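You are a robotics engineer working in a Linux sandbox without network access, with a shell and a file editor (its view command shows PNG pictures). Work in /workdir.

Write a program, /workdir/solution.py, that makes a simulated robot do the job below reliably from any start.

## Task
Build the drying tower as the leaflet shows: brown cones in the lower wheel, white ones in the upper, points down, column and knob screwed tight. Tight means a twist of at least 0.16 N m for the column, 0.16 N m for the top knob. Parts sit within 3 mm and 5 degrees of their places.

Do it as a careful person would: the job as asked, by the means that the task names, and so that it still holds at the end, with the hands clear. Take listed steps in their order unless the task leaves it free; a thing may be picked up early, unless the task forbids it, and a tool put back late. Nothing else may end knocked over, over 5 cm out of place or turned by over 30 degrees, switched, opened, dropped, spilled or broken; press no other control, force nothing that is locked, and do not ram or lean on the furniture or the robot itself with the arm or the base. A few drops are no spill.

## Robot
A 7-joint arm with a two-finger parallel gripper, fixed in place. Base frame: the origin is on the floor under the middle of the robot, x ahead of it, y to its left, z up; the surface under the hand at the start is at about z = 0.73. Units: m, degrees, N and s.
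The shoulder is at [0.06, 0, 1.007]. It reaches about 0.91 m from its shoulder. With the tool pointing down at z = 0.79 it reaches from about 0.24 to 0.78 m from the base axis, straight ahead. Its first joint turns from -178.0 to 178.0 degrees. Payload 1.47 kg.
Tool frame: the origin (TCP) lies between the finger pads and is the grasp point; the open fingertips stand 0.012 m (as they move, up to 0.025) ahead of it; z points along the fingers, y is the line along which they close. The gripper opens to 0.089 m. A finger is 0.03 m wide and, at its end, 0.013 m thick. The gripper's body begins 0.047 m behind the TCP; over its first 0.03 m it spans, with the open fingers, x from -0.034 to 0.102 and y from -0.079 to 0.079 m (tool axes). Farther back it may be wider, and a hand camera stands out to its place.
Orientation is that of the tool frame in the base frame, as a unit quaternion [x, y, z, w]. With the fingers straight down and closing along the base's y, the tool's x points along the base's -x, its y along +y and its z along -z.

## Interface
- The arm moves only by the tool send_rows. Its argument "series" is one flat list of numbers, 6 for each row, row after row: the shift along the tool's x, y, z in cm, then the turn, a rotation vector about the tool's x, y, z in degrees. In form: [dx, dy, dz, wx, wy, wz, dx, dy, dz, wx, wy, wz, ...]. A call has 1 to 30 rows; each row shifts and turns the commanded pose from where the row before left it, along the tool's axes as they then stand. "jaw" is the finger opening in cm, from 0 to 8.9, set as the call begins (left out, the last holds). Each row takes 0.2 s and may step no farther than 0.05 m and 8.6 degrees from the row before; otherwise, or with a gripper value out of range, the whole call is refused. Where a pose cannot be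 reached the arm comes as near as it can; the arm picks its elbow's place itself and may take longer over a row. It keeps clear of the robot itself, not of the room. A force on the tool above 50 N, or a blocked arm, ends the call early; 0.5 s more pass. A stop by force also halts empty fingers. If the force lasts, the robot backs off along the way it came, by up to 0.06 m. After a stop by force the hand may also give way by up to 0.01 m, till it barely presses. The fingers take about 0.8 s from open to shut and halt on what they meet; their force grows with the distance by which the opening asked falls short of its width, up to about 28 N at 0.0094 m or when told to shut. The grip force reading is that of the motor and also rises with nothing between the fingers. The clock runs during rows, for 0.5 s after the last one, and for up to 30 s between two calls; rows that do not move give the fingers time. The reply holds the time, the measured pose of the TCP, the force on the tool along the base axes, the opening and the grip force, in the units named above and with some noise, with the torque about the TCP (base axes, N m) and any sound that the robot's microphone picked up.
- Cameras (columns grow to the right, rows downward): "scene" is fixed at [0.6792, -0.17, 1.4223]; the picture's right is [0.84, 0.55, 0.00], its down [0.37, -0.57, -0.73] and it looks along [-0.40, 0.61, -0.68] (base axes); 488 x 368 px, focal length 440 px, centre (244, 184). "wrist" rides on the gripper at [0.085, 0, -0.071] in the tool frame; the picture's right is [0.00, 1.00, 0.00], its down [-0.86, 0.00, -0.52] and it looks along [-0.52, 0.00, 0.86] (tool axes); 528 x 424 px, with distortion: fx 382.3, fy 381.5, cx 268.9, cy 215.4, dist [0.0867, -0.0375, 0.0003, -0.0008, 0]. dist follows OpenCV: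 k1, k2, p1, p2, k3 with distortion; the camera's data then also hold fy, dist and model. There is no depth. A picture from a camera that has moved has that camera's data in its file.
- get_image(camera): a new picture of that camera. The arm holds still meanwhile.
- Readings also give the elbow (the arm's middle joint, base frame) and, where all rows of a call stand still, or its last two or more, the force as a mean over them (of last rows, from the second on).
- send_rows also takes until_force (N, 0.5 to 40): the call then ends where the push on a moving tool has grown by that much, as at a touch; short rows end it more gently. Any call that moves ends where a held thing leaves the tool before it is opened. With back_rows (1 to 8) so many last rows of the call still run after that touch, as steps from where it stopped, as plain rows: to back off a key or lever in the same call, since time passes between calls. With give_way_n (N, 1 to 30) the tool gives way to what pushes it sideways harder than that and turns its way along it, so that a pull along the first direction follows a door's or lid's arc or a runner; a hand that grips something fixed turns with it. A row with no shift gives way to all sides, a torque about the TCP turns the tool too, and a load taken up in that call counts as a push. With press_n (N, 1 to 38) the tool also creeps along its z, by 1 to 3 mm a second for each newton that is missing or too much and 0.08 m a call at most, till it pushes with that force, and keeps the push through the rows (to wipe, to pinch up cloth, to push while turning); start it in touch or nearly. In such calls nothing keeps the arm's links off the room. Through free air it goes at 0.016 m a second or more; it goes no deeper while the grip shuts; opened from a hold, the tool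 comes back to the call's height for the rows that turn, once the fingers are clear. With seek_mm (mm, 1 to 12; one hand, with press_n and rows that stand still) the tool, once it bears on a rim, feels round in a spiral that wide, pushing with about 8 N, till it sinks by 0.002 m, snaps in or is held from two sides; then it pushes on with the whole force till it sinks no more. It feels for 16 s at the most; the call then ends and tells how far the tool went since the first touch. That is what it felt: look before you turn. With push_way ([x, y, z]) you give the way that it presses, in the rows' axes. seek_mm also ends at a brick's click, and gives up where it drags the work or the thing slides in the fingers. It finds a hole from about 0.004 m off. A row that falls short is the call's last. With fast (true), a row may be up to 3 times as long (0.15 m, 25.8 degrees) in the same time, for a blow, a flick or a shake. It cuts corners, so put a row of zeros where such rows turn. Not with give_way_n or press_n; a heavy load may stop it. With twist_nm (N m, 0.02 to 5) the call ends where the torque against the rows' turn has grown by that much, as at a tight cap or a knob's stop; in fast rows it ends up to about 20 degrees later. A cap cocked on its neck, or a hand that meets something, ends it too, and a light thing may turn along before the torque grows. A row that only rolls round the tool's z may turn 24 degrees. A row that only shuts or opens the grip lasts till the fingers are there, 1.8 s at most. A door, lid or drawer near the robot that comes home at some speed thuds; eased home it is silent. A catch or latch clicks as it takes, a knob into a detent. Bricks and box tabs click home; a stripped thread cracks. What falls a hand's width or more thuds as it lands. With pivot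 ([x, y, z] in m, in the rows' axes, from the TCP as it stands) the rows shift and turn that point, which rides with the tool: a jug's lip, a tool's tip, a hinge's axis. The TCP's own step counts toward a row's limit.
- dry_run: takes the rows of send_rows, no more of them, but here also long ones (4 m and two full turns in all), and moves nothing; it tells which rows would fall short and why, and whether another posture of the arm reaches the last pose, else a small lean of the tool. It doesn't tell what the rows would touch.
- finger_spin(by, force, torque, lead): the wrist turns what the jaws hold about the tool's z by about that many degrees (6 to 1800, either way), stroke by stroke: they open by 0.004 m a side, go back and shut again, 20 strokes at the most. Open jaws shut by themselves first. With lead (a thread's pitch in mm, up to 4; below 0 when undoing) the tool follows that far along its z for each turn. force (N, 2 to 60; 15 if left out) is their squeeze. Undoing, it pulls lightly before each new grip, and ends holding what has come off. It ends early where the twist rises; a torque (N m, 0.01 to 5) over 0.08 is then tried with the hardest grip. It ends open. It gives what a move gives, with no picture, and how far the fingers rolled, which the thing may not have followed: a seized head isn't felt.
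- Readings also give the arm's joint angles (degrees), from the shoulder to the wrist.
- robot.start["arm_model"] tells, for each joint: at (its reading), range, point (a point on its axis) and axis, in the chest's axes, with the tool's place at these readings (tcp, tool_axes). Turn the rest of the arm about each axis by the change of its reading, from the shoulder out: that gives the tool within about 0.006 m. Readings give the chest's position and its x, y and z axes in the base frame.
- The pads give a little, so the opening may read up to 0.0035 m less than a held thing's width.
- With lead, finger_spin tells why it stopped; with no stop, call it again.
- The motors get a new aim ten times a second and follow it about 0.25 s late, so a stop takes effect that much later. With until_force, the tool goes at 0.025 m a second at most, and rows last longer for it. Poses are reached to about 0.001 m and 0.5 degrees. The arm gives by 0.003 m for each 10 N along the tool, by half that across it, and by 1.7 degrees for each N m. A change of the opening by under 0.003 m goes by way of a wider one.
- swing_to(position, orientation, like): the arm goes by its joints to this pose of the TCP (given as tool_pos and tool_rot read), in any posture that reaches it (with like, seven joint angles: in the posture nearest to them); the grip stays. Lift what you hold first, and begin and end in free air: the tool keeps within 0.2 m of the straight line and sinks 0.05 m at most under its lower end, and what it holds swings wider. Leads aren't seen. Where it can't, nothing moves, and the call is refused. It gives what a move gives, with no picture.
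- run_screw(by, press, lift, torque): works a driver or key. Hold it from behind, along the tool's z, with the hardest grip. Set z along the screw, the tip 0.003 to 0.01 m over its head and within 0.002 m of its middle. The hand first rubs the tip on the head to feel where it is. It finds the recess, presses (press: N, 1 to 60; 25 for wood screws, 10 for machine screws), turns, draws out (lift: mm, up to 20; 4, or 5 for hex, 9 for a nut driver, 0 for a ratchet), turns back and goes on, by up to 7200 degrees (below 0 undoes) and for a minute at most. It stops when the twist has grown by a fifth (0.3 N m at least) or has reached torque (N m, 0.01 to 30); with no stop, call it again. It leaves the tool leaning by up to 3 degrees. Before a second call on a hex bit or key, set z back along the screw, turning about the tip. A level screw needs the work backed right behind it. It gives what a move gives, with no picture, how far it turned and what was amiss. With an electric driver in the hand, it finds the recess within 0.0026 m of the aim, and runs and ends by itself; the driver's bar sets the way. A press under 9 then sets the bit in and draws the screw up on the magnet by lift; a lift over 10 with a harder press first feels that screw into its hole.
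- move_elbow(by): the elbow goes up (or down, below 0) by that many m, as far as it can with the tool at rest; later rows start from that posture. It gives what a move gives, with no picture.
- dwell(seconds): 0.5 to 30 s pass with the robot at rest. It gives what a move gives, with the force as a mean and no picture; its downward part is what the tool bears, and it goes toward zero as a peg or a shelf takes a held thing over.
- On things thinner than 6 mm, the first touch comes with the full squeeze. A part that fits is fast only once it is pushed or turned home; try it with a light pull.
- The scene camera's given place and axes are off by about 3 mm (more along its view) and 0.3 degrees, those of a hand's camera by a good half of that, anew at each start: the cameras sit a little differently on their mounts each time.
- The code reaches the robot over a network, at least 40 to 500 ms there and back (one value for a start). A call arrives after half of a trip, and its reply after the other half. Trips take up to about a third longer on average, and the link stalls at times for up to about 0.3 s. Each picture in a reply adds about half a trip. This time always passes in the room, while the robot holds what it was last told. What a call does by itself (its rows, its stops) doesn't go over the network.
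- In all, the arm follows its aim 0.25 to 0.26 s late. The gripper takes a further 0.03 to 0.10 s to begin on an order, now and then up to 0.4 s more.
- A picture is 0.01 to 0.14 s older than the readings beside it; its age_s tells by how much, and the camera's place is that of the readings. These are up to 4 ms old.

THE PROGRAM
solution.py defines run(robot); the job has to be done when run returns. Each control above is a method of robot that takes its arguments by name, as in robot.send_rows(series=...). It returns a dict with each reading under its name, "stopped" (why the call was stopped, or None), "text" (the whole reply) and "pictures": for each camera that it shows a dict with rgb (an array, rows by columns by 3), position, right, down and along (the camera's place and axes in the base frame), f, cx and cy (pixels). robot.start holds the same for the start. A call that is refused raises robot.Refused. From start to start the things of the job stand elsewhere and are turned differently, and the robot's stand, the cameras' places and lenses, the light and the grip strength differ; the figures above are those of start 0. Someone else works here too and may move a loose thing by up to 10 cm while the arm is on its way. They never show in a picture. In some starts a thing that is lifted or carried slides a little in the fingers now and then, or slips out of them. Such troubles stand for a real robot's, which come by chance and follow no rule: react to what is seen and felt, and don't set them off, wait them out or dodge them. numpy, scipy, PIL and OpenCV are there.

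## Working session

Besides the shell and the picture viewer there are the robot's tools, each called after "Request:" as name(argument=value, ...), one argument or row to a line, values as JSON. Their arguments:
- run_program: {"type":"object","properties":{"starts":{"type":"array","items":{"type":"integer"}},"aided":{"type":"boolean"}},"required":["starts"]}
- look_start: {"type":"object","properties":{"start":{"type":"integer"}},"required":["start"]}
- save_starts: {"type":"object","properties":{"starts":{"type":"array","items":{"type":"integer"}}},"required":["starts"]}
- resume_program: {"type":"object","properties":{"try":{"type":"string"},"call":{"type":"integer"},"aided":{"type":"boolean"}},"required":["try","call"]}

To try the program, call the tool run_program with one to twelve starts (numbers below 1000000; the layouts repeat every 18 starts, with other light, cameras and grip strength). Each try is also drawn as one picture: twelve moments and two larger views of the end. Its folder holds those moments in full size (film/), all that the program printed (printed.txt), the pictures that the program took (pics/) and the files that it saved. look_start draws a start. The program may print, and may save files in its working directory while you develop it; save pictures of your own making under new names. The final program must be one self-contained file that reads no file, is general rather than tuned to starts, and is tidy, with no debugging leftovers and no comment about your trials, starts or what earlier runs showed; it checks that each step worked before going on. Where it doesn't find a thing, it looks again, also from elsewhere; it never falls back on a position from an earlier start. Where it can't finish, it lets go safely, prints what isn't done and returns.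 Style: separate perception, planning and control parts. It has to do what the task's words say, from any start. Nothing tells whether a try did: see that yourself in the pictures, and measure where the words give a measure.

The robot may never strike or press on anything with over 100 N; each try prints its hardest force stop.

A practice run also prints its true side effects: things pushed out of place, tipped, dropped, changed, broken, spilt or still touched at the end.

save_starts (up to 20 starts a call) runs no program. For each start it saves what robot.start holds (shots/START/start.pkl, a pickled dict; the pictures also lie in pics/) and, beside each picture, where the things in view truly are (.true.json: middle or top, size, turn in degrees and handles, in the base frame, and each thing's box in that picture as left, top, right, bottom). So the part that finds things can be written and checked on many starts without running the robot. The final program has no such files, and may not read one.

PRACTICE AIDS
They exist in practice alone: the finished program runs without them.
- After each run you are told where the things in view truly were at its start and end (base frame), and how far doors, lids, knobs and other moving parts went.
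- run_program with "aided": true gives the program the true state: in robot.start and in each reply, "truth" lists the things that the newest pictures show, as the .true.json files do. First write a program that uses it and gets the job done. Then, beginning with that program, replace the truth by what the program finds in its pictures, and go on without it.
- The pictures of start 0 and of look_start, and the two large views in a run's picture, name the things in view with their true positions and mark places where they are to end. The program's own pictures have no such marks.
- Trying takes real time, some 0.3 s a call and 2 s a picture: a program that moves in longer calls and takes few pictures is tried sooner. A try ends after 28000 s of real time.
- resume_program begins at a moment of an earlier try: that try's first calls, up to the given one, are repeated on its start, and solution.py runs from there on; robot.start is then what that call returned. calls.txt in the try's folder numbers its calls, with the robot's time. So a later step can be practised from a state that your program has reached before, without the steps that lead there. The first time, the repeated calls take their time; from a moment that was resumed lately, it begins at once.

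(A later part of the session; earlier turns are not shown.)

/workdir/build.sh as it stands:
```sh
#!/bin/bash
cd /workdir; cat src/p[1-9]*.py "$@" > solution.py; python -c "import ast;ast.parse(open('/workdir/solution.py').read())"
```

```bash
cd /workdir && cat src/p6_job.py
```

```text
# ======================================================================================
# The job
# ======================================================================================

class Builder:
    """Mounts the parts in the leaflet's order, and checks each step before the next."""

    SURVEYS = [(0.52, (-14, 14, 42, -42)), (0.36, (-35, 0, 35)), (0.62, (0, 30, 60, -30, -60))]
    SURE = 0.3
    PATIENCE = 4
    HOVER = 0.015       # how far a part stays over its seat's entry until it is lowered by feel

    def __init__(self, robot):
        self.arm, self.scene = Arm(robot), Scene()
        self.held, self.lost_at, self.failed = None, None, []
        camera = robot.start["pictures"]["scene"]
        eye, along = np.array(camera["position"]), np.array(camera["along"])
        self.middle = azimuth(eye + along * (TABLE - eye[2]) / along[2])

    @property
    def planner(self):
        return Planner(self.scene.bodies, self.scene.surroundings, self.failed)

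    @property
    def carried(self):
        return Body(self.held.shape, self.arm.tool * self.held.pose)

    def height_over(self, seat):
        return self.carried.position[2] - seat.pose.position[2]

    @contextlib.contextmanager
    def trying(self, aim):
        """Takes note of the aim if what is done with it fails."""
        try:
            yield
        except Setback:
            self.failed.append(aim)
            raise

    def travel(self, goal, opening=None):
        """Goes up, across and down to the goal. An empty hand takes this opening on the way."""
        if not self.held:
            self.unwind()
        up, across, down = self.planner.route(self.arm.aim, goal, max(opening or 0.0, self.arm.opening), self.held)
        if up[-1].position[2] > self.arm.commanded.position[2] + 0.0005:
            self.arm.move(*up)
        self.arm.settle()
        self.arm.move(*across, **({"jaw": opening * 100} if opening else {}))
        self.arm.settle()
        if np.linalg.norm(down[-1].position - self.arm.commanded.position) > 0.0005:
            self.arm.move(*down)

    def rise(self, height):
        here = self.arm.aim
        if here.position[2] < height:
            self.arm.move(*(aim.pulled_in() for aim in here.line_to(here.raised(height - here.position[2]), 0.035)))

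    def unwind(self):
        """Brings a contorted arm back to its plain posture, high over the table."""
        if self.arm.contorted:
            with contextlib.suppress(Setback):
                self.rise(1.14)
            self.arm.swing(Aim(at_height(SHOULDER, 1.14) + 0.45 * heading(azimuth(self.arm.tool.position))))

    # ---- Finding things

    def survey(self, reach, turns, views):
        """Adds views from above, but keeps to where the table has been seen, for walls stand beyond it."""
        self.rise(1.12)
        self.arm.grip(0.089)
        for turn in turns:
            if len(views) < 2 or table_reaches(views, self.middle + turn * 1.1):
                with contextlib.suppress(Refusal):
                    self.arm.swing(Aim(at_height(SHOULDER, 1.2) + reach * heading(self.middle + turn), 0.0, 31.0))
                    views.append(self.arm.look())
        if not views:
            raise Setback("the table cannot be looked at")

    def inspect(self, place):
        """Looks at a place from four sides. Returns the views."""
        tops = [body.point(body.shape.height)[2] for body in self.scene.bodies
                if level_distance(body.position, place) < 0.15]
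        height = max([0.84, place[2] + 0.06, *tops]) + 0.05
        rolls, views = (-135.0, -45.0, 45.0, 135.0), []
        for roll in rolls[::1 if self.arm.aim.roll < 0 else -1]:
            aim = Aim(at_height(place, height), roll)
            aim = aim.shifted((0.6 * (height - place[2]) - 0.06) * heading(aim.side))
            self.travel(self.planner.in_the_clear(aim, 0.089), 0.089)
            views.append(self.arm.look())
        return views

    def calibrate(self, surveyed):
        """Measures the hand camera's mount and the foot's place, by looking at the foot from four sides."""
        views = self.inspect(self.scene.tower.position + 0.04 * UP)
        wheels = [(body, surveyed) for body in self.scene.loose if body.shape is WHEEL]
        mount = calibrate([(self.scene.tower.disc, views + surveyed), *wheels])
        for view in views + surveyed:
            view.remount(mount)
        foot, share = locate(views, self.scene.tower.disc)
        if share < 0.45 or not mount.any():
            raise Setback("the foot is not where it was")
        self.arm.mount, self.scene.tower = mount, Tower(foot.position)
        self.scene.survey(surveyed, untouched=True)

    def look_for(self, body):
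        """Looks closely for a part near where it is guessed to be, however it lies. Tells whether it was found.

        A doubtful find, or one off to the side, is looked at once more.
        """
        for _ in range(2):
            place = body.middle
            body, sure = find_fallen(self.inspect(place), self.scene.tint, body, self.scene.bodies)
            if sure < 0.3 or not self.scene.surroundings.admits(body):
                return False
            if sure > 0.5 and level_distance(body.middle, place) < 0.05:
                break
        return sure > (0.36 if body.shape is COLUMN and body.pose.lean < 4 else 0.45) and self.scene.add(body)

    def hunt(self, shape, views, tried):
        """Looks for a missing part where the views hint at it, and where it was lost."""
        centres = [at_height(SHOULDER, TABLE) + 0.52 * heading(self.middle + turn) for turn in (-35, 0, 35)]
        guesses = hints(views, self.scene, shape, centres if tried or self.lost_at is None else [self.lost_at])
        guesses[1:1] = [] if self.lost_at is None else [Body(shape, Pose(at_height(self.lost_at, TABLE)))]
        for guess in guesses:
            if all(level_distance(guess.middle, place) > 0.05 for place in tried):
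                tried.append(guess.middle)
                if self.look_for(guess):
                    return True
        return False

    def take_stock(self):
        """Finds the tower and the loose parts, from more and more places while something is missing."""
        views, tried, untouched = [], collections.defaultdict(list), not self.arm.mount.any()
        for reach, turns in self.SURVEYS:
            self.survey(reach, turns, views)
            found = self.scene.survey(views, untouched)
            for shape in [] if untouched else self.scene.missing:
                if self.hunt(shape, views, tried[shape]):
                    self.scene.surroundings = Surroundings(self.scene.surroundings.table, self.scene.bodies)
            if found and not self.scene.missing:
                break
        if not self.scene.tower:
            raise Setback("the tower's foot was not found")
        if untouched:
            self.calibrate(views)

    # ---- Handling a part

    def confirm(self, body, extent):
        """Looks at a loose part and corrects its pose. Returns its place.

        Seen at a flat angle, it is only corrected across the line of sight.
        """
        view = self.arm.look()
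        seen, share = locate([view], body, besides(self.scene.bodies, body), extent)
        if share < self.SURE:
            raise Setback(f"the {body.shape.name} is not where it was")
        ray = unit(body.middle - view.eye)
        unsure = at_height(ray, 0.0) * (ray @ (seen.position - body.position)) * (ray[2] > -0.68)
        body.pose = seen.pose.shifted(-unsure)
        return body.position

    def close_on(self, body, grasp):
        """Goes down to the body, with the grasp following it as the looks correct its pose, and grips it."""
        aim, offset = grasp.aim, grasp.aim.position - body.middle
        steady, expected = self.scene.stands_ready(body), body.position
        first = self.confirm(body, 0.8)
        aim = aim.shifted(body.middle + offset - aim.position)
        self.arm.move(aim.backed(0.07))
        if self.arm.feel(aim.position - self.arm.commanded.position, 4):
            if np.linalg.norm(aim.position - self.arm.tool.position) > 0.004:
                raise Setback(f"the fingers met something on their way to the {body.shape.name}")
            self.arm.move(self.arm.aim.raised(0.0015))
        place = self.confirm(body, 0.4)
        if steady:
            place = np.median([expected, first, place], axis=0)
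        elif np.linalg.norm(place - first) < 0.003:
            place = (first + place) / 2
        if np.linalg.norm(place - first) > 0.003:
            self.arm.feel(place - first, 4)
        body.pose = replace(body.pose, position=place)
        pose = self.arm.tool.inverse() * body.pose
        self.arm.grip(max(grasp.width - HANDLES[body.shape].squeeze, 0.0))
        if not max(grasp.width - 0.0045, self.arm.jaw + 0.001) < self.arm.opening < grasp.width + 0.0032:
            raise Setback(f"the fingers did not close on the {body.shape.name}")
        self.held, self.arm.width = Body(body.shape, Pose(pose.position * [1, 0, 1], pose.rotation)), self.arm.opening

    def take(self, body, grasp):
        """Grips a body. If that fails, the hand backs out and the body counts as missing."""
        handle = HANDLES[body.shape]
        with self.trying(grasp.aim):
            self.travel(grasp.aim.backed(handle.standoff).pulled_in(), handle.wide)
            start = self.arm.aim
            try:
                self.close_on(body, grasp)
            except Setback:
                self.arm.grip(handle.wide)
                self.arm.move(start)
                raise
            finally:
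                self.lost_at = body.middle
                self.scene.remove(body)

    def pick(self, body, grasp):
        """Takes a body and lifts it free."""
        self.take(body, grasp)
        if body.pose.lean < 4 and level_distance(body.position, self.scene.tower.position) > 0.07:
            self.arm.move(self.arm.aim.shifted(grasp.way_out))
        elif self.arm.feel(grasp.way_out, 7, gentle=0.0):
            self.arm.move(grasp.aim)
            self.release()
            self.failed.append(grasp.aim)
            raise Setback(f"the {body.shape.name} is caught")

    def check_hold(self):
        """Looks how the part sits in the fingers now. Returns the view."""
        view = self.arm.look()
        self.held = held_pose(view, self.held, self.scene.bodies)
        return view

    def lower(self, seat, side, lean, force):
        """Lowers the held part onto the seat until it bears. Returns by how much it stands too high."""
        self.arm.move(placing(self.held, seat.pose, side, lean).raised(seat.entry + self.HOVER))
        self.arm.feel(-(seat.entry + self.HOVER + 0.007) * UP, force, gentle=0.012)
        return self.height_over(seat)

    def release(self):
        self.lost_at = self.carried.middle
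        handle, self.held = HANDLES[self.held.shape], None
        self.arm.grip(handle.wide)
        self.arm.move(self.arm.aim.backed(0.045).pulled_in())

    def set_down(self, seats):
        """Puts the held part down on one of the seats, as a loose part."""
        _, aim, seat = self.planner.best_placing(self.held, seats, self.arm.aim.roll)
        if aim is None:
            raise Setback(f"there is no place to put the {self.held.shape.name} down")
        lean = seat.pose.lean * np.sign(seat.pose.axis @ heading(aim.side))
        with self.trying(aim):
            for _ in range(3):
                self.travel(aim.raised(seat.entry + self.HOVER))
                self.check_hold()
                if self.lower(seat, aim.side, lean, 2.5) < 0.008:
                    break
                self.arm.move(aim.raised(seat.entry + self.HOVER))
            else:
                raise Setback(f"the {self.held.shape.name} cannot be put down")
        body = Body(self.held.shape, Pose(seat.pose.position, self.carried.pose.rotation))
        self.release()
        if seat.pose.lean < 4:
            self.scene.add(settled(body))
        elif not self.look_for(body):
            raise Setback(f"the {body.shape.name} has rolled away")

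    def lay_down(self):
        """Lowers the held part onto bare table, however low it may hang in the fingers, and lets go."""
        self.unwind()
        hanging = self.carried.pose.shifted(-0.6 * self.held.shape.height * UP)
        self.held = Body(self.held.shape, self.arm.tool.inverse() * hanging)
        spots = self.planner.free_spots(0.08, self.arm.tool.position) or [self.arm.tool.position]
        self.travel(Aim(at_height(spots[0], TABLE + 0.17), float(np.clip(self.arm.aim.roll, -90, 90))))
        self.arm.feel(-0.15 * UP, 2.5, gentle=0.0)
        self.release()
        self.lost_at = spots[0]

    def free_hand(self):
        """Puts down what the hand holds: on a stand if the hold is firm and allows that, or else as it comes."""
        if self.arm.width:
            with contextlib.suppress(Setback):
                self.set_down(self.planner.stands(self.held.shape, self.scene.slots, self.lost_at))
        if self.held:
            self.lost_at = self.arm.tool.position
            if self.arm.holds_something():
                self.lay_down()
            self.held = None

    def push(self, push):
        """Slides a part that cannot be gripped into the open, and finds it there."""
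        start = push.aim.backed(Push.STANDOFF).pulled_in()
        self.travel(start, Push.OPENING)
        self.arm.move(push.aim.backed(0.06))
        self.scene.remove(push.body)
        self.lost_at = push.body.middle
        if self.arm.feel(0.06 * push.aim.pose.axis, 4) or self.arm.feel(push.shift, 5, gentle=0.0):
            self.failed.append(push.aim)
        moved = at_height(self.arm.tool.position - push.aim.position, 0.0)
        self.arm.move(self.arm.aim.shifted(-0.1 * moved), push.aim.backed(0.03), start)
        if not self.look_for(Body(push.body.shape, push.body.pose.shifted(0.85 * moved))):
            raise Setback(f"the {push.body.shape.name} has rolled away")

    def fetch(self, step):
        """Takes a part for this step in a grasp that can mount it, after moving parts about if need be."""
        for _ in range(10):
            move = Strategy(self.scene, self.planner, self.arm.aim.roll).next_move()
            if move is None:
                break
            if isinstance(move, Push):
                self.push(move)
            elif move.seats:
                self.pick(move.body, move.grasp)
                self.set_down(move.seats)
            else:
                (self.take if is_engaged(move.body, self.scene.tower) else self.pick)(move.body, move.grasp)
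                return
        known = [body for body in self.scene.loose if body.shape is step.shape]
        for body in known:
            if not self.scene.stands_ready(body):
                self.lost_at = body.middle
                self.scene.remove(body)
        raise Setback(f"the {step.shape.name} " + ("cannot be gripped where it is" if known else "was not found"))

    # ---- Mounting a part

    def check_tower(self, views):
        """Corrects the tower's place and the turn of its top wheel, if the views show them well.

        Tells whether it may still be there: it is, or a held wheel hides it.
        """
        tower, share = follow_tower(views, self.scene.tower, self.scene.loose + ([self.carried] if self.held else []))
        if share > 0.45:
            hidden = self.held and self.held.shape is WHEEL
            self.scene.tower = replace(tower, yaws=self.scene.tower.yaws) if hidden else tower
        return not 0 < share < self.SURE

    def confirm_tower(self):
        """Looks at the held part and the tower under it. A tower that has gone is sought from higher up."""
        if not self.check_tower([self.check_hold()]):
            self.rise(1.1)
            table = TableMap([self.arm.look()], self.scene.tint)
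            self.scene.tower = find_tower(table, self.scene.tower) or self.scene.tower
            raise Setback("the tower is not where it was")

    def insert_cone(self, step, seat, side):
        """Lowers the held cone into its hole, and taps round for it after a miss. Tells whether it went in."""
        for offset in [np.zeros(3), *circle(0.0022, 0.0, 3)]:
            high = self.lower(replace(seat, pose=seat.pose.shifted(offset)), side, 0.0, 2.5)
            if abs(high - step.entry) > 0.004:
                return -0.005 < high < step.rest
            self.arm.move(self.arm.aim.raised(0.005))
        return False

    def put_on_stud(self, step, seat, side):
        """Lowers the held part onto its stud, and feels round for it after a miss. Tells whether it went on.

        A wheel that catches on its way down is first pushed on, for the search would drag the tower along.
        """
        self.lower(seat, side, 0.0, 4)
        for _ in range(2):
            if step.rest < self.height_over(seat) < step.entry - 0.005:
                self.arm.feel(-(self.height_over(seat) + 0.005) * UP, 5)
            if step.rest < self.height_over(seat) < step.entry + 0.006 and self.arm.seek(0.005) and step.torque:
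                return True
        return -0.005 < self.height_over(seat) < step.rest + 0.0006

    def screw(self, step):
        """Turns the held part down its thread until it is tight, and lets go."""
        self.lost_at, self.held = self.carried.middle, None
        for _ in range(5):
            tight, gone = self.arm.spin(1800, step.torque)
            self.arm.grip(HANDLES[step.shape].wide)
            self.arm.move(Aim(at_height(self.scene.tower.position, self.arm.tool.position[2])))
            self.arm.settle()
            if tight or gone:
                break
        self.arm.move(self.arm.aim.raised(0.07))
        if not tight:
            raise Setback(f"the {step.shape.name} did not come tight")

    def bring(self, step):
        """Brings the held part to the tower and into its hole or onto its stud. Returns the hole."""
        seats = tower_seats(self.scene.tower, self.scene.loose)
        _, aim, seat = self.planner.best_placing(self.held, seats.values(), self.arm.aim.roll)
        if aim is None:
            raise Setback(f"the {step.shape.name} cannot reach its place")
        hole = next(hole for hole in seats if seats[hole] is seat)
        with self.trying(aim):
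            for _ in range(3):
                self.travel(aim.raised(step.entry + self.HOVER))
                self.confirm_tower()
                seat = tower_seat(self.scene.tower, hole)
                aim = min(placings(self.held, seat), key=lambda other: abs(wrap(other.side - aim.side)))
                if (self.insert_cone if step.shape in CONES else self.put_on_stud)(step, seat, aim.side):
                    return hole
                self.arm.move(self.arm.aim.raised(step.entry + self.HOVER - self.height_over(seat)))
            raise Setback(f"the {step.shape.name} does not go into its place")

    def mount(self, step):
        """Fits the held part to the tower, and checks that it sits there."""
        hole = None if is_engaged(self.carried, self.scene.tower) else self.bring(step)
        before = tower = self.scene.tower
        if step.shape is WHEEL:
            tower = tower.turned(tower.done > 0, self.carried.pose.yaw)
        if step.torque:
            self.screw(step)
        else:
            self.release()
        self.scene.tower = replace(tower, holes=(*tower.holes, hole))
        if not self.sits([self.arm.look()]) and not self.sits(self.inspect(self.scene.tower.bodies[-1].middle)):
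            self.scene.tower = before
            raise Setback(f"the {step.shape.name} does not sit in its place")

    def sits(self, views):
        """Whether the views show the part mounted last in its place."""
        self.check_tower(views)
        return in_place(views, self.scene.tower.bodies[-1], self.scene.bodies)

    def final_check(self):
        """Looks at the finished tower from four sides."""
        views = self.inspect(self.scene.tower.disc.middle)
        self.check_tower(views)
        for body in self.scene.tower.cones:
            if not in_place(views, body, self.scene.bodies):
                self.lost_at = body.middle
                self.scene.remove(body)
                raise Setback(f"a {body.shape.name} is out of its place")

    # ---- The whole job

    def recover(self):
        """Frees the hand and finds everything anew."""
        self.free_hand()
        self.unwind()
        self.take_stock()

    def build(self):
        """Works through the leaflet. Returns the last setback if the job had to be given up."""
        setbacks, setback, unsure = collections.Counter(), None, True
        while max(setbacks.values(), default=0) < self.PATIENCE:
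            try:
                if unsure:
                    self.recover()
                unsure = False
                if self.scene.tower.done == len(STEPS):
                    return self.final_check()
                step = STEPS[self.scene.tower.done]
                self.fetch(step)
                self.mount(step)
            except Setback as error:
                setback, unsure = error, True
                setbacks[self.scene.tower and self.scene.tower.done, str(error)] += 1
        return setback

    def withdraw(self):
        """Lets go of what is still held, as low as possible, and takes the hand clear."""
        with contextlib.suppress(Setback):
            self.free_hand()
        with contextlib.suppress(Setback):
            if self.held:
                self.arm.feel((TABLE - self.arm.tool.position[2]) * UP, 3)
                self.release()
        with contextlib.suppress(Setback):
            self.rise(1.05)


def run(robot):
    builder = Builder(robot)
    setback = builder.build()
    builder.withdraw()
    if setback:
        left = STEPS[builder.scene.tower.done if builder.scene.tower else 0:]
        print(f"Not finished, because {setback}. Not mounted: {', '.join(s.shape.name for s in left) or 'nothing'}.")
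    else:
        print("The drying tower is built.")
```

```bash
cd /workdir && ./build.sh && python -m py_compile solution.py && (python -m pyflakes solution.py 2>/dev/null || true) && cp solution.py dev/candidate_038.py && wc -l solution.py && grep -nE "truth|open\(|pickle|debug|DEBUG|print\(" solution.py; md5sum solution.py
```

```text
2320 solution.py
2318:        print(f"Not finished, because {setback}. Not mounted: {', '.join(s.shape.name for s in left) or 'nothing'}.")
2320:        print("The drying tower is built.")
890f00e618d1c1c753c0eb7557d1a8bd  solution.py
```

Request:
run_program(
  starts=[200,201,202,203,204,205,206,207,208,209,210,211],
  aided=false,
)

```text
start 200: the program ran to its end; ended at 870 s after 314 calls; force stops 0; side effects: none; picture: runs/038_start200/film.png
truly, at the start (base frame, m): tower foot middle [0.338, 0.488, 0.765], turned -110.0 degrees; cone wheel middle [0.08, 0.537, 0.75], turned -38.0 degrees; cone wheel middle [0.202, 0.658, 0.75], turned -136.0 degrees; brown cone middle [0.43, 0.361, 0.78], turned -59.0 degrees; brown cone middle [0.449, 0.328, 0.78], turned -59.0 degrees; brown cone middle [0.469, 0.295, 0.78], turned -59.0 degrees; brown cone middle [0.488, 0.263, 0.78], turned -59.0 degrees; brown cone middle [0.508, 0.23, 0.78], turned -59.0 degrees; white cone middle [0.468, 0.384, 0.78], turned -59.0 degrees; white cone middle [0.488, 0.351, 0.78], turned -59.0 degrees; white cone middle [0.507, 0.318, 0.78], turned -59.0 degrees; white cone middle [0.527, 0.286, 0.78], turned -59.0 degrees; white cone middle [0.546, 0.253, 0.78], turned -59.0 degrees; column middle [0.014, 0.742, 0.786], turned -34.0 degrees; top knob middle [0.42, 0.607, 0.741], turned 95.0 degrees; carrying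 block middle [0.488, 0.307, 0.745], turned -59.0 degrees
truly, at the end (base frame, m): tower foot middle [0.338, 0.488, 0.765], turned -110.0 degrees; cone wheel middle [0.338, 0.488, 0.872], turned -85.0 degrees; cone wheel middle [0.339, 0.488, 0.77], turned -157.0 degrees; white cone middle [0.363, 0.528, 0.897], turned -44.0 degrees; white cone middle [0.342, 0.442, 0.897], turned -36.0 degrees; white cone middle [0.383, 0.478, 0.897], turned -35.0 degrees; white cone middle [0.296, 0.471, 0.897], turned -18.0 degrees; white cone middle [0.309, 0.523, 0.897], turned -28.0 degrees; top knob middle [0.338, 0.488, 0.904], turned -34.0 degrees; carrying block middle [0.488, 0.307, 0.745], turned -59.0 degrees; leaflet middle [0.492, 0.774, 0.863], turned -46.0 degrees
The drying tower is built.

start 201: the program ran to its end; ended at 1248 s after 444 calls; force stops 0; side effects: none; picture: runs/038_start201/film.png
truly, at the start (base frame, m): tower foot middle [0.138, 0.406, 0.765], turned 21.0 degrees; cone wheel middle [-0.03, 0.572, 0.75], turned -164.0 degrees; cone wheel middle [0.217, 0.752, 0.75], turned -132.0 degrees; brown cone middle [0.379, 0.39, 0.78], turned -61.0 degrees; brown cone middle [0.397, 0.356, 0.78], turned -61.0 degrees; brown cone middle [0.416, 0.323, 0.78], turned -61.0 degrees; brown cone middle [0.434, 0.29, 0.78], turned -61.0 degrees; brown cone middle [0.453, 0.256, 0.78], turned -61.0 degrees; white cone middle [0.418, 0.411, 0.78], turned -61.0 degrees; white cone middle [0.437, 0.378, 0.78], turned -61.0 degrees; white cone middle [0.455, 0.345, 0.78], turned -61.0 degrees; white cone middle [0.474, 0.311, 0.78], turned -61.0 degrees; white cone middle [0.492, 0.278, 0.78], turned -61.0 degrees; column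 middle [0.09, 0.639, 0.786], turned -30.0 degrees; top knob middle [0.202, 0.593, 0.741], turned -70.0 degrees
truly, at the end (base frame, m): tower foot middle [0.138, 0.406, 0.765], turned 21.0 degrees; cone wheel middle [0.138, 0.406, 0.872], turned 153.0 degrees; cone wheel middle [0.138, 0.406, 0.77], turned 151.0 degrees; white cone middle [0.146, 0.452, 0.897], turned -164.0 degrees; white cone middle [0.158, 0.365, 0.897], turned -150.0 degrees; white cone middle [0.184, 0.413, 0.897], turned -83.0 degrees; white cone middle [0.097, 0.427, 0.897], turned -3.0 degrees; white cone middle [0.105, 0.374, 0.897], turned -1.0 degrees; top knob middle [0.138, 0.406, 0.904], turned -76.0 degrees; carrying block middle [0.435, 0.334, 0.745], turned -61.0 degrees
The drying tower is built.

start 202: the program ran to its end; ended at 936 s after 331 calls; force stops 0; side effects: none; picture: runs/038_start202/film.png
truly, at the start (base frame, m): tower foot middle [0.441, 0.466, 0.765], turned 100.0 degrees; cone wheel middle [0.161, 0.589, 0.75], turned 156.0 degrees; cone wheel middle [0.349, 0.652, 0.75], turned 64.0 degrees; brown cone middle [0.53, 0.294, 0.78], turned -23.0 degrees; brown cone middle [0.565, 0.279, 0.78], turned -23.0 degrees; brown cone middle [0.6, 0.265, 0.78], turned -23.0 degrees; brown cone middle [0.635, 0.25, 0.78], turned -23.0 degrees; brown cone middle [0.67, 0.235, 0.78], turned -23.0 degrees; white cone middle [0.547, 0.336, 0.78], turned -23.0 degrees; white cone middle [0.582, 0.321, 0.78], turned -23.0 degrees; white cone middle [0.617, 0.306, 0.78], turned -23.0 degrees; white cone middle [0.652, 0.292, 0.78], turned -23.0 degrees; white cone middle [0.687, 0.277, 0.78], turned -23.0 degrees; column middle [0.147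, 0.732, 0.786], turned -46.0 degrees; top knob middle [0.271, 0.533, 0.741], turned 119.0 degrees
truly, at the end (base frame, m): tower foot middle [0.441, 0.466, 0.765], turned 100.0 degrees; cone wheel middle [0.44, 0.466, 0.872], turned 122.0 degrees; cone wheel middle [0.441, 0.466, 0.77], turned 48.0 degrees; brown cone middle [0.483, 0.447, 0.795], turned -68.0 degrees; brown cone middle [0.435, 0.421, 0.795], turned 73.0 degrees; brown cone middle [0.396, 0.457, 0.795], turned 11.0 degrees; white cone middle [0.437, 0.421, 0.897], turned 1.0 degrees; white cone middle [0.484, 0.449, 0.897], turned -4.0 degrees; white cone middle [0.416, 0.505, 0.897], turned 29.0 degrees; white cone middle [0.395, 0.455, 0.897], turned 21.0 degrees; white cone middle [0.47, 0.502, 0.897], turned 51.0 degrees; top knob middle [0.441, 0.466, 0.904], turned 120.0 degrees; carrying block middle [0.608, 0.286, 0.745], turned -23.0 degrees; leaflet middle [0.574, 0.773, 0.863], turned -58.0 degrees
The drying tower is built.

start 203: the program ran to its end; ended at 1259 s after 492 calls; force stops 0; side effects: none; picture: runs/038_start203/film.png
truly, at the start (base frame, m): tower foot middle [0.284, 0.549, 0.765], turned -69.0 degrees; cone wheel middle [0.063, 0.5, 0.75], turned 110.0 degrees; cone wheel middle [0.117, 0.7, 0.75], turned 29.0 degrees; brown cone middle [0.335, 0.327, 0.78], turned -16.0 degrees; brown cone middle [0.372, 0.316, 0.78], turned -16.0 degrees; brown cone middle [0.408, 0.306, 0.78], turned -16.0 degrees; brown cone middle [0.445, 0.295, 0.78], turned -16.0 degrees; brown cone middle [0.481, 0.284, 0.78], turned -16.0 degrees; white cone middle [0.348, 0.37, 0.78], turned -16.0 degrees; white cone middle [0.385, 0.36, 0.78],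 turned -16.0 degrees; white cone middle [0.421, 0.349, 0.78], turned -16.0 degrees; white cone middle [0.457, 0.338, 0.78], turned -16.0 degrees; white cone middle [0.494, 0.328, 0.78], turned -16.0 degrees; column middle [-0.118, 0.651, 0.786], turned -61.0 degrees; top knob middle [-0.047, 0.728, 0.741], turned 102.0 degrees; carrying block middle [0.415, 0.327, 0.745], turned -16.0 degrees
truly, at the end (base frame, m): tower foot middle [0.285, 0.549, 0.765], turned -70.0 degrees; cone wheel middle [0.284, 0.549, 0.872], turned 67.0 degrees; cone wheel middle [0.285, 0.549, 0.77], turned -5.0 degrees; brown cone middle [0.33, 0.545, 0.795], turned -63.0 degrees; brown cone middle [0.251, 0.579, 0.795], turned 56.0 degrees; brown cone middle [0.295, 0.503, 0.795], turned 22.0 degrees; brown cone middle [0.246, 0.525, 0.795], turned 25.0 degrees; white cone middle [0.331, 0.545, 0.897], turned 31.0 degrees; white cone middle [0.25, 0.579, 0.897], turned -13.0 degrees; white cone middle [0.246, 0.525, 0.897], turned -5.0 degrees; white cone middle [0.296, 0.505, 0.897], turned 13.0 degrees; white cone middle [0.302, 0.592, 0.897], turned -1.0 degrees; column middle [0.285, 0.549, 0.847], turned -98.0 degrees; top knob middle [0.285, 0.549, 0.904], turned 164.0 degrees; leaflet middle [0.449, 0.735, 0.863], turned -53.0 degrees; carrying block middle [0.415, 0.327, 0.745], turned -16.0 degrees
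The drying tower is built.

start 204: the program ran to its end; ended at 927 s after 327 calls; force stops 0; side effects: none; picture: runs/038_start204/film.png
truly, at the start (base frame, m): tower foot middle [0.386, 0.357, 0.765], turned 91.0 degrees; cone wheel middle [0.169, 0.493, 0.75], turned 136.0 degrees; cone wheel middle [0.3, 0.781, 0.75], turned 171.0 degrees; brown cone middle [0.591, 0.346, 0.78], turned -74.0 degrees; brown cone middle [0.601, 0.31, 0.78], turned -74.0 degrees; brown cone middle [0.612, 0.273, 0.78], turned -74.0 degrees; brown cone middle [0.622, 0.237, 0.78], turned -74.0 degrees; brown cone middle [0.632, 0.2, 0.78], turned -74.0 degrees; white cone middle [0.634, 0.359, 0.78], turned -74.0 degrees; white cone middle [0.645, 0.322, 0.78], turned -74.0 degrees; white cone middle [0.655, 0.286, 0.78], turned -74.0 degrees; white cone middle [0.665, 0.249, 0.78], turned -74.0 degrees; white cone middle [0.676, 0.213, 0.78], turned -74.0 degrees; column middle [0.089, 0.586, 0.786], turned -15.0 degrees; top knob middle [0.436, 0.521, 0.741], turned -65.0 degrees; carrying block middle [0.633, 0.279, 0.745], turned -74.0 degrees
truly, at the end (base frame, m): tower foot middle [0.386, 0.357, 0.765], turned 91.0 degrees; cone wheel middle [0.386, 0.357, 0.872], turned 120.0 degrees; cone wheel middle [0.387, 0.357, 0.77], turned -96.0 degrees; brown cone middle [0.382, 0.311, 0.795], turned -18.0 degrees; brown cone middle [0.364, 0.397, 0.795], turned -1.0 degrees; brown cone middle [0.342, 0.347, 0.795], turned -89.0 degrees; white cone middle [0.417, 0.391, 0.897], turned -133.0 degrees; white cone middle [0.342, 0.347, 0.897], turned -40.0 degrees; white cone middle [0.363, 0.397, 0.897], turned -35.0 degrees; white cone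 middle [0.428, 0.339, 0.897], turned -38.0 degrees; white cone middle [0.382, 0.311, 0.897], turned -60.0 degrees; column middle [0.386, 0.357, 0.847], turned -33.0 degrees; top knob middle [0.386, 0.357, 0.904], turned -109.0 degrees; carrying block middle [0.633, 0.279, 0.745], turned -74.0 degrees; leaflet middle [0.67, 0.566, 0.863], turned -39.0 degrees
The drying tower is built.

start 205: the program ran to its end; ended at 1247 s after 413 calls; force stops 0; side effects: none; picture: runs/038_start205/film.png
truly, at the start (base frame, m): tower foot middle [0.203, 0.311, 0.765], turned -74.0 degrees; cone wheel middle [0.079, 0.577, 0.75], turned -126.0 degrees; cone wheel middle [0.186, 0.679, 0.75], turned -133.0 degrees; brown cone middle [0.349, 0.417, 0.78], turned -22.0 degrees; brown cone middle [0.384, 0.403, 0.78], turned -22.0 degrees; brown cone middle [0.419, 0.389, 0.78], turned -22.0 degrees; brown cone middle [0.455, 0.375, 0.78], turned -22.0 degrees; brown cone middle [0.49, 0.361, 0.78], turned -22.0 degrees; white cone middle [0.365, 0.459, 0.78], turned -22.0 degrees; white cone middle [0.4, 0.445, 0.78], turned -22.0 degrees; white cone middle [0.436, 0.431, 0.78], turned -22.0 degrees; white cone middle [0.471, 0.417, 0.78], turned -22.0 degrees; white cone middle [0.506, 0.403, 0.78], turned -22.0 degrees; column middle [-0.086, 0.641, 0.786], turned -67.0 degrees; top knob middle [0.115, 0.43, 0.741], turned 38.0 degrees; carrying block middle [0.427, 0.41, 0.745], turned -22.0 degrees
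truly, at the end (base frame, m): tower foot middle [0.203, 0.311, 0.765], turned -74.0 degrees; cone wheel middle [0.203, 0.312, 0.872], turned -80.0 degrees; cone wheel middle [0.203, 0.311, 0.77], turned -152.0 degrees; brown cone middle [0.169, 0.344, 0.795], turned 144.0 degrees; brown cone middle [0.162, 0.29, 0.795], turned -35.0 degrees; brown cone middle [0.223, 0.354, 0.795], turned 63.0 degrees; white cone middle [0.17, 0.343, 0.897], turned -21.0 degrees; white cone middle [0.163, 0.29, 0.897], turned -24.0 degrees; white cone middle [0.248, 0.306, 0.897], turned 7.0 degrees; white cone middle [0.21, 0.266, 0.897], turned 14.0 degrees; white cone middle [0.223, 0.354, 0.897], turned 61.0 degrees; top knob middle [0.203, 0.311, 0.904], turned -15.0 degrees; carrying block middle [0.427, 0.41, 0.745], turned -22.0 degrees
The drying tower is built.

start 206: the program ran to its end; ended at 1116 s after 423 calls; force stops 0; side effects: none; picture: runs/038_start206/film.png
truly, at the start (base frame, m): tower foot middle [0.385, 0.415, 0.765], turned 49.0 degrees; cone wheel middle [0.145, 0.382, 0.75], turned -85.0 degrees; cone wheel middle [0.256, 0.64, 0.75], turned 178.0 degrees; brown cone middle [0.505, 0.316, 0.78], turned -43.0 degrees; brown cone middle [0.532, 0.29, 0.78], turned -43.0 degrees; brown cone middle [0.56, 0.264, 0.78], turned -43.0 degrees; brown cone middle [0.588, 0.238, 0.78], turned -43.0 degrees; brown cone middle [0.616, 0.213, 0.78], turned -43.0 degrees; white cone middle [0.535, 0.349, 0.78], turned -43.0 degrees; white cone middle [0.563, 0.323, 0.78], turned -43.0 degrees; white cone middle [0.591, 0.297, 0.78], turned -43.0 degrees; white cone middle [0.619, 0.271, 0.78], turned -43.0 degrees; white cone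 middle [0.647, 0.246, 0.78], turned -43.0 degrees; column middle [0.082, 0.507, 0.786], turned -13.0 degrees; top knob middle [0.057, 0.617, 0.741], turned -85.0 degrees
truly, at the end (base frame, m): tower foot middle [0.386, 0.415, 0.765], turned 49.0 degrees; cone wheel middle [0.386, 0.415, 0.872], turned -94.0 degrees; cone wheel middle [0.385, 0.415, 0.77], turned 124.0 degrees; brown cone middle [0.429, 0.399, 0.795], turned -23.0 degrees; brown cone middle [0.384, 0.369, 0.795], turned -97.0 degrees; brown cone middle [0.341, 0.402, 0.795], turned 13.0 degrees; white cone middle [0.414, 0.45, 0.897], turned 33.0 degrees; white cone middle [0.383, 0.369, 0.897], turned 123.0 degrees; white cone middle [0.428, 0.398, 0.897], turned 50.0 degrees; white cone middle [0.341, 0.403, 0.897], turned -174.0 degrees; white cone middle [0.361, 0.454, 0.897], turned -13.0 degrees; column middle [0.386, 0.415, 0.847], turned -31.0 degrees; top knob middle [0.386, 0.415, 0.904], turned -125.0 degrees; leaflet middle [0.613, 0.5, 0.863], turned -46.0 degrees; carrying block middle [0.576, 0.281, 0.745], turned -43.0 degrees
The drying tower is built.

start 207: the program ran to its end; ended at 1108 s after 392 calls; force stops 0; side effects: none; picture: runs/038_start207/film.png
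truly, at the start (base frame, m): tower foot middle [0.401, 0.189, 0.765], turned -89.0 degrees; cone wheel middle [0.324, 0.361, 0.75], turned -67.0 degrees; cone wheel middle [0.485, 0.421, 0.75], turned 179.0 degrees; brown cone middle [0.497, 0.007, 0.78], turned -98.0 degrees; brown cone middle [0.491, -0.03, 0.78], turned -98.0 degrees; brown cone middle [0.486, -0.068, 0.78], turned -98.0 degrees; brown cone middle [0.48, -0.105, 0.78], turned -98.0 degrees; brown cone middle [0.475, -0.143, 0.78], turned -98.0 degrees; white cone middle [0.541, 0.001, 0.78], turned -98.0 degrees; white cone middle [0.536, -0.037, 0.78], turned -98.0 degrees; white cone middle [0.53, -0.074, 0.78], turned -98.0 degrees; white cone middle [0.525, -0.112, 0.78], turned -98.0 degrees; white cone middle [0.519, -0.15, 0.78], turned -98.0 degrees; column middle [0.345, 0.54, 0.786], turned -128.0 degrees; top knob middle [0.497, 0.082, 0.741], turned 119.0 degrees; carrying block middle [0.508, -0.071, 0.745], turned -98.0 degrees
truly, at the end (base frame, m): tower foot middle [0.401, 0.189, 0.765], turned -90.0 degrees; cone wheel middle [0.402, 0.19, 0.872], turned -113.0 degrees; cone wheel middle [0.401, 0.19, 0.77], turned 173.0 degrees; brown cone middle [0.356, 0.195, 0.795], turned -106.0 degrees; brown cone middle [0.393, 0.234, 0.795], turned -70.0 degrees; white cone middle [0.385, 0.147, 0.897], turned -77.0 degrees; white cone middle [0.437, 0.16, 0.897], turned -66.0 degrees; white cone middle [0.391, 0.234, 0.897], turned -105.0 degrees; white cone middle [0.356, 0.193, 0.897], turned -56.0 degrees; white cone middle [0.441, 0.213, 0.897], turned -50.0 degrees; top knob middle [0.401, 0.189, 0.904], turned 168.0 degrees; carrying block middle [0.508, -0.071, 0.745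], turned -98.0 degrees; leaflet middle [0.745, 0.164, 0.863], turned -75.0 degrees
The drying tower is built.

start 208: the program ran to its end; ended at 881 s after 303 calls; force stops 0; side effects: none; picture: runs/038_start208/film.png
truly, at the start (base frame, m): tower foot middle [0.568, 0.272, 0.765], turned 14.0 degrees; cone wheel middle [0.355, 0.276, 0.75], turned -43.0 degrees; cone wheel middle [0.591, 0.455, 0.75], turned -82.0 degrees; brown cone middle [0.473, -0.071, 0.78], turned -94.0 degrees; brown cone middle [0.471, -0.108, 0.78], turned -94.0 degrees; brown cone middle [0.468, -0.146, 0.78], turned -94.0 degrees; brown cone middle [0.466, -0.184, 0.78], turned -94.0 degrees; brown cone middle [0.463, -0.222, 0.78], turned -94.0 degrees; white cone middle [0.518, -0.073, 0.78], turned -94.0 degrees; white cone middle [0.515, -0.111, 0.78], turned -94.0 degrees; white cone middle [0.513, -0.149, 0.78], turned -94.0 degrees; white cone middle [0.511, -0.187, 0.78], turned -94.0 degrees; white cone middle [0.508, -0.225, 0.78], turned -94.0 degrees; top knob middle [0.522, 0.007, 0.741], turned -62.0 degrees; carrying block middle [0.491, -0.148, 0.745], turned -94.0 degrees
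truly, at the end (base frame, m): tower foot middle [0.568, 0.272, 0.765], turned 14.0 degrees; cone wheel middle [0.567, 0.272, 0.872], turned -43.0 degrees; cone wheel middle [0.568, 0.272, 0.77], turned -116.0 degrees; brown cone middle [0.601, 0.241, 0.795], turned -170.0 degrees; brown cone middle [0.547, 0.231, 0.795], turned -19.0 degrees; brown cone middle [0.522, 0.279, 0.795], turned -74.0 degrees; white cone middle [0.607, 0.295, 0.897], turned -66.0 degrees; white cone middle [0.548, 0.23, 0.897], turned -20.0 degrees; white cone middle [0.522, 0.277, 0.897], turned -64.0 degrees; white cone middle [0.601, 0.241, 0.897], turned -47.0 degrees; white cone middle [0.558, 0.318, 0.897], turned -35.0 degrees; column middle [0.568, 0.272, 0.847], turned -105.0 degrees; top knob middle [0.568, 0.272, 0.904], turned -75.0 degrees; leaflet middle [0.799, 0.105, 0.863], turned -97.0 degrees
The drying tower is built.

start 209: the program ran to its end; ended at 1004 s after 356 calls; force stops 0; side effects: none; picture: runs/038_start209/film.png
truly, at the start (base frame, m): tower foot middle [0.343, 0.388, 0.765], turned -118.0 degrees; cone wheel middle [0.189, 0.553, 0.75], turned 135.0 degrees; cone wheel middle [0.21, 0.794, 0.75], turned -71.0 degrees; brown cone middle [0.538, 0.347, 0.78], turned -58.0 degrees; brown cone middle [0.558, 0.315, 0.78], turned -58.0 degrees; brown cone middle [0.578, 0.283, 0.78], turned -58.0 degrees; brown cone middle [0.598, 0.251, 0.78], turned -58.0 degrees; brown cone middle [0.618, 0.218, 0.78], turned -58.0 degrees; white cone middle [0.576, 0.371, 0.78], turned -58.0 degrees; white cone middle [0.597, 0.339, 0.78], turned -58.0 degrees; white cone middle [0.617, 0.307, 0.78], turned -58.0 degrees; white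 cone middle [0.637, 0.274, 0.78], turned -58.0 degrees; white cone middle [0.657, 0.242, 0.78], turned -58.0 degrees; column middle [0.246, 0.624, 0.786], turned -58.0 degrees; top knob middle [0.401, 0.626, 0.741], turned 44.0 degrees; carrying block middle [0.597, 0.295, 0.745], turned -58.0 degrees
truly, at the end (base frame, m): tower foot middle [0.343, 0.388, 0.765], turned -118.0 degrees; cone wheel middle [0.343, 0.388, 0.872], turned 128.0 degrees; cone wheel middle [0.344, 0.388, 0.77], turned -161.0 degrees; brown cone middle [0.344, 0.343, 0.795], turned -3.0 degrees; brown cone middle [0.388, 0.375, 0.795], turned -84.0 degrees; brown cone middle [0.3, 0.373, 0.795], turned -53.0 degrees; white cone middle [0.345, 0.342, 0.897], turned -37.0 degrees; white cone middle [0.388, 0.376, 0.897], turned -10.0 degrees; white cone middle [0.315, 0.425, 0.897], turned -33.0 degrees; white cone middle [0.3, 0.373, 0.897], turned -32.0 degrees; white cone middle [0.37, 0.427, 0.897], turned -23.0 degrees; column middle [0.343, 0.388, 0.847], turned -76.0 degrees; top knob middle [0.343, 0.388, 0.904], turned 14.0 degrees; carrying block middle [0.597, 0.295, 0.745], turned -58.0 degrees
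The drying tower is built.

start 210: the program ran to its end; ended at 1142 s after 430 calls; force stops 0; side effects: none; picture: runs/038_start210/film.png
truly, at the start (base frame, m): tower foot middle [0.275, 0.481, 0.765], turned 148.0 degrees; cone wheel middle [0.064, 0.537, 0.75], turned 134.0 degrees; cone wheel middle [0.197, 0.671, 0.75], turned -64.0 degrees; brown cone middle [0.415, 0.34, 0.78], turned -74.0 degrees; brown cone middle [0.425, 0.304, 0.78], turned -74.0 degrees; brown cone middle [0.436, 0.267, 0.78], turned -74.0 degrees; brown cone middle [0.446, 0.231, 0.78], turned -74.0 degrees; brown cone middle [0.457, 0.194, 0.78], turned -74.0 degrees; white cone middle [0.458, 0.353, 0.78], turned -74.0 degrees; white cone middle [0.469, 0.316, 0.78], turned -74.0 degrees; white cone middle [0.479, 0.279, 0.78], turned -74.0 degrees; white cone middle [0.489, 0.243, 0.78], turned -74.0 degrees; white cone middle [0.5, 0.206, 0.78], turned -74.0 degrees; column middle [-0.039, 0.59, 0.786], turned -37.0 degrees; top knob middle [0.187, 0.3, 0.741], turned -9.0 degrees
truly, at the end (base frame, m): tower foot middle [0.275, 0.481, 0.765], turned 148.0 degrees; cone wheel middle [0.275, 0.48, 0.872], turned 138.0 degrees; cone wheel middle [0.275, 0.481, 0.77], turned -76.0 degrees; brown cone middle [0.286, 0.436, 0.795], turned -9.0 degrees; brown cone middle [0.321, 0.478, 0.795], turned 72.0 degrees; white cone middle [0.294, 0.523, 0.897], turned -43.0 degrees; white cone middle [0.285, 0.436, 0.897], turned -6.0 degrees; white cone middle [0.242, 0.511, 0.897], turned -57.0 degrees; white cone middle [0.322, 0.476, 0.897], turned -23.0 degrees; white cone middle [0.236, 0.457, 0.897], turned -55.0 degrees; top knob middle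 [0.275, 0.481, 0.904], turned -4.0 degrees; carrying block middle [0.457, 0.273, 0.745], turned -74.0 degrees; leaflet middle [0.609, 0.561, 0.863], turned -33.0 degrees
The drying tower is built.

start 211: the program ran to its end; ended at 1090 s after 403 calls; force stops 0; side effects: none; picture: runs/038_start211/film.png
truly, at the start (base frame, m): tower foot middle [0.369, 0.369, 0.765], turned 39.0 degrees; cone wheel middle [0.158, 0.413, 0.75], turned -21.0 degrees; cone wheel middle [0.236, 0.598, 0.75], turned -43.0 degrees; brown cone middle [0.404, 0.185, 0.78], turned -27.0 degrees; brown cone middle [0.438, 0.168, 0.78], turned -27.0 degrees; brown cone middle [0.472, 0.151, 0.78], turned -27.0 degrees; brown cone middle [0.505, 0.133, 0.78], turned -27.0 degrees; brown cone middle [0.539, 0.116, 0.78], turned -27.0 degrees; white cone middle [0.424, 0.225, 0.78], turned -27.0 degrees; white cone middle [0.458, 0.208, 0.78], turned -27.0 degrees; white cone middle [0.492, 0.191, 0.78], turned -27.0 degrees; white cone middle [0.526, 0.173, 0.78], turned -27.0 degrees; white cone middle [0.56, 0.156, 0.78], turned -27.0 degrees; column middle [0.022, 0.547, 0.786], turned -43.0 degrees; top knob middle [0.235, 0.316, 0.741], turned -171.0 degrees; carrying block middle [0.482, 0.171, 0.745], turned -27.0 degrees
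truly, at the end (base frame, m): tower foot middle [0.369, 0.369, 0.765], turned 39.0 degrees; cone wheel middle [0.369, 0.369, 0.872], turned -23.0 degrees; cone wheel middle [0.37, 0.369, 0.77], turned -93.0 degrees; brown cone middle [0.367, 0.323, 0.795], turned 21.0 degrees; brown cone middle [0.412, 0.352, 0.795], turned -17.0 degrees; brown cone middle [0.325, 0.357, 0.795], turned 16.0 degrees; brown cone middle [0.398, 0.404, 0.795], turned 55.0 degrees; white cone middle [0.365, 0.323, 0.897], turned -2.0 degrees; white cone middle [0.412, 0.352, 0.897], turned -5.0 degrees; white cone middle [0.346, 0.408, 0.897], turned 29.0 degrees; white cone middle [0.325, 0.358, 0.897], turned 31.0 degrees; white cone middle [0.399, 0.404, 0.897], turned 50.0 degrees; column middle [0.369, 0.369, 0.847], turned -95.0 degrees; top knob middle [0.369, 0.369, 0.904], turned -175.0 degrees; leaflet middle [0.65, 0.471, 0.863], turned -49.0 degrees; carrying block middle [0.482, 0.171, 0.745], turned -27.0 degrees
The drying tower is built.
```

```bash
cd /workdir && cat dev/ends.py && python dev/ends.py 038 && ls runs/038_start200 runs/038_start200/film | head -40 && grep -n "finger_spin" runs/038_start200/calls.txt | cut -c1-400
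```

```text
import glob,sys
from PIL import Image, ImageDraw
D=sorted(glob.glob(f'/workdir/runs/{sys.argv[1]}_*')); W,H=400,300
S=Image.new('RGB',(W*4,H*((len(D)+3)//4)))
for i,d in enumerate(D):
    im=Image.open(sorted(glob.glob(d+'/film/*.png'))[-1]).convert('RGB').resize((W,H)); ImageDraw.Draw(im).text((4,4),d.split('/')[-1],fill='yellow'); S.paste(im,(i%4*W,i//4*H))
S.save('/workdir/tmp/m.png')
runs/038_start200:
calls.txt
film
film.png
pics
printed.txt
solution.py

runs/038_start200/film:
00_0s.png
01_43s.png
02_71s.png
03_99s.png
04_126s.png
05_210s.png
06_288s.png
07_338s.png
08_421s.png
09_567s.png
10_718s.png
11_870s.png
67:67 209.5 s finger_spin
71:71 243.9 s finger_spin
197:197 567.0 s finger_spin
201:201 645.4 s finger_spin
```

View /workdir/tmp/m.png

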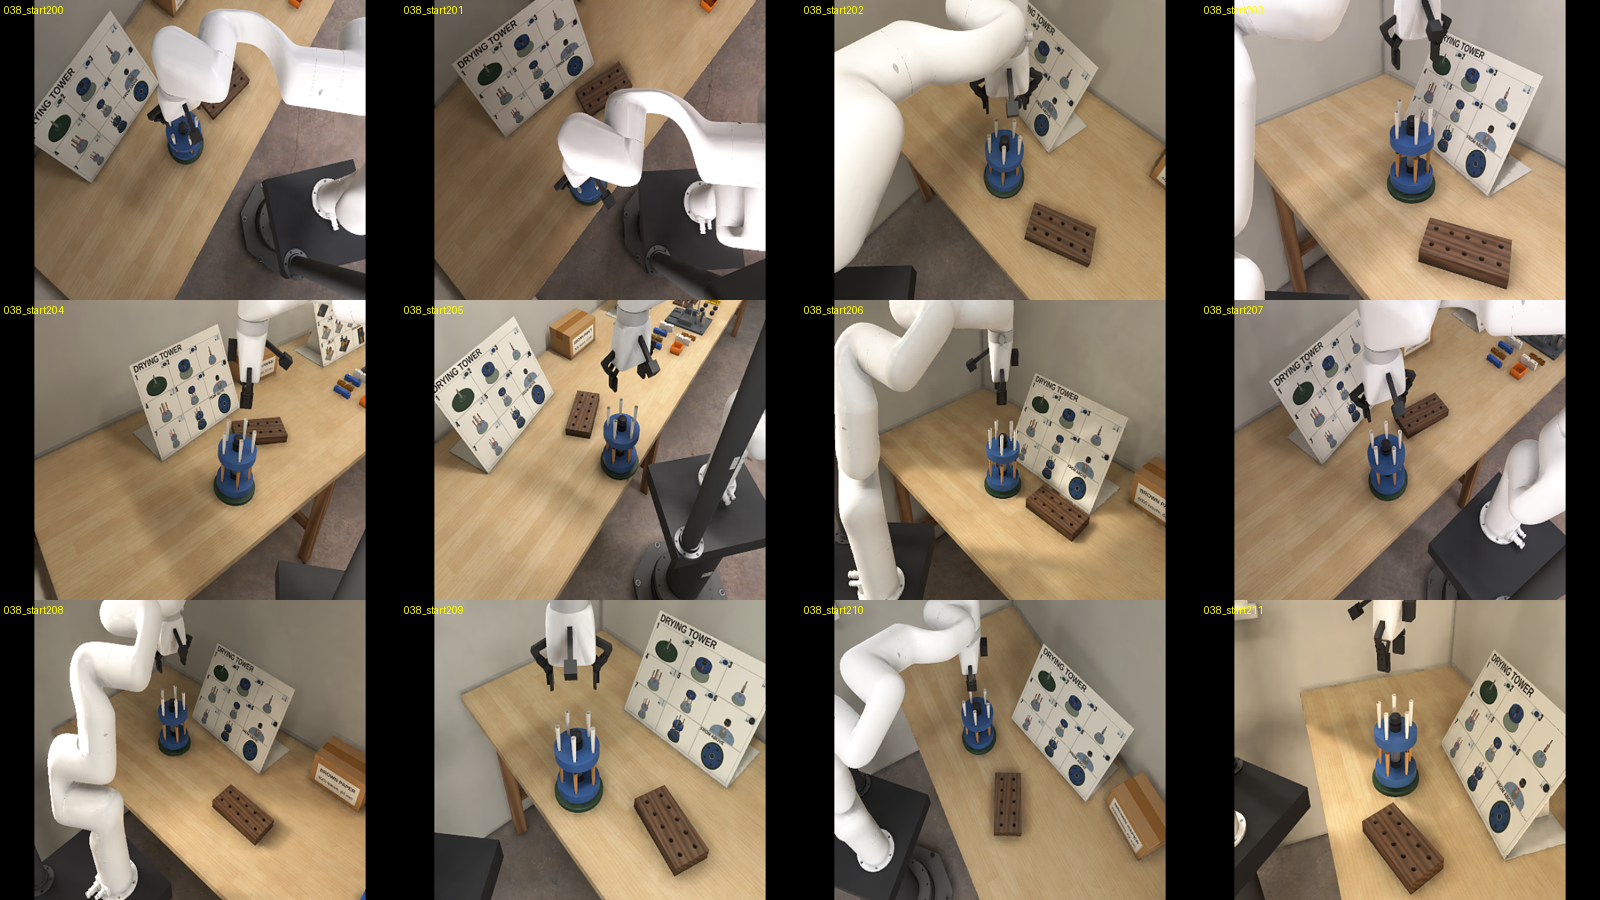

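```bash
cd /workdir && ls runs/038_start201/pics | head -8; ls runs/038_start201/pics | tail -4; sed -n 1,30p runs/038_start201/calls.txt | tr '\n' ';'; echo; python - <<'E'
import glob,re
for d in sorted(glob.glob('/workdir/runs/038_*')):
    C=[l.split() for l in open(d+'/calls.txt') if l.split() and l.split()[0].isdigit()]
    names=[c[3] for c in C]
    sv=[];last=-99
    for i in range(len(C)-3):
        if names[i:i+4]==['swing_to','get_image','swing_to','get_image']:
            if i-last>3: sv.append((int(C[i][0]),C[i][1]))
            last=i
    print(d[-3:],len(C),'surveys',sv,'spins',[int(c[0]) for c in C if c[3]=='finger_spin'],'pics',names.count('get_image'))
E
```

```text
000_scene.json
000_scene.png
000_wrist.json
000_wrist.png
005_wrist.json
005_wrist.png
007_wrist.json
007_wrist.png
483_wrist.json
483_wrist.png
487_wrist.json
487_wrist.png
1 1.7 s send_rows;2 2.8 s send_rows;3 6.7 s swing_to;4 7.0 s get_image;5 9.6 s swing_to;6 10.0 s get_image;7 12.0 s swing_to;8 12.4 s get_image;9 16.2 s swing_to;10 16.6 s get_image;11 38.8 s send_rows;12 42.4 s send_rows;13 42.8 s get_image;14 47.3 s send_rows;15 47.7 s get_image;16 52.1 s send_rows;17 53.3 s move_elbow;18 54.5 s swing_to;19 54.9 s get_image;20 56.4 s move_elbow;21 57.5 s swing_to;22 61.6 s send_rows;23 62.8 s move_elbow;24 63.9 s swing_to;25 64.3 s get_image;26 77.8 s move_elbow;27 78.9 s swing_to;28 85.8 s send_rows;29 87.2 s send_rows;30 88.5 s move_elbow;
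200 314 surveys [(3, '6.5')] spins [67, 71, 197, 201] pics 71
201 444 surveys [(3, '6.7'), (203, '564.7')] spins [62, 67, 277, 282, 287] pics 86
202 331 surveys [(3, '5.5')] spins [65, 69, 212, 216, 220] pics 74
203 492 surveys [(3, '6.7'), (217, '539.7'), (262, '652.4')] spins [49, 54, 349, 354, 359] pics 102
204 327 surveys [(3, '6.2')] spins [57, 62, 204, 209, 214] pics 68
205 413 surveys [(3, '6.7'), (41, '110.2'), (215, '646.9')] spins [92, 97, 279, 283, 287] pics 88
206 423 surveys [(3, '5.5'), (315, '847.5')] spins [64, 68, 263, 267, 272] pics 86
207 392 surveys [(3, '6.7'), (32, '91.6')] spins [87, 91, 263, 267, 271] pics 94
208 303 surveys [(3, '6.0')] spins [52, 56, 182, 186, 190] pics 68
209 356 surveys [(3, '6.5')] spins [47, 52, 207, 212, 217] pics 70
210 430 surveys [(3, '5.3'), (56, '134.9'), (170, '500.8')] spins [91, 95, 281, 286, 291] pics 88
211 403 surveys [(3, '6.8'), (12, '28.4')] spins [67, 72, 253, 258, 263] pics 75
```

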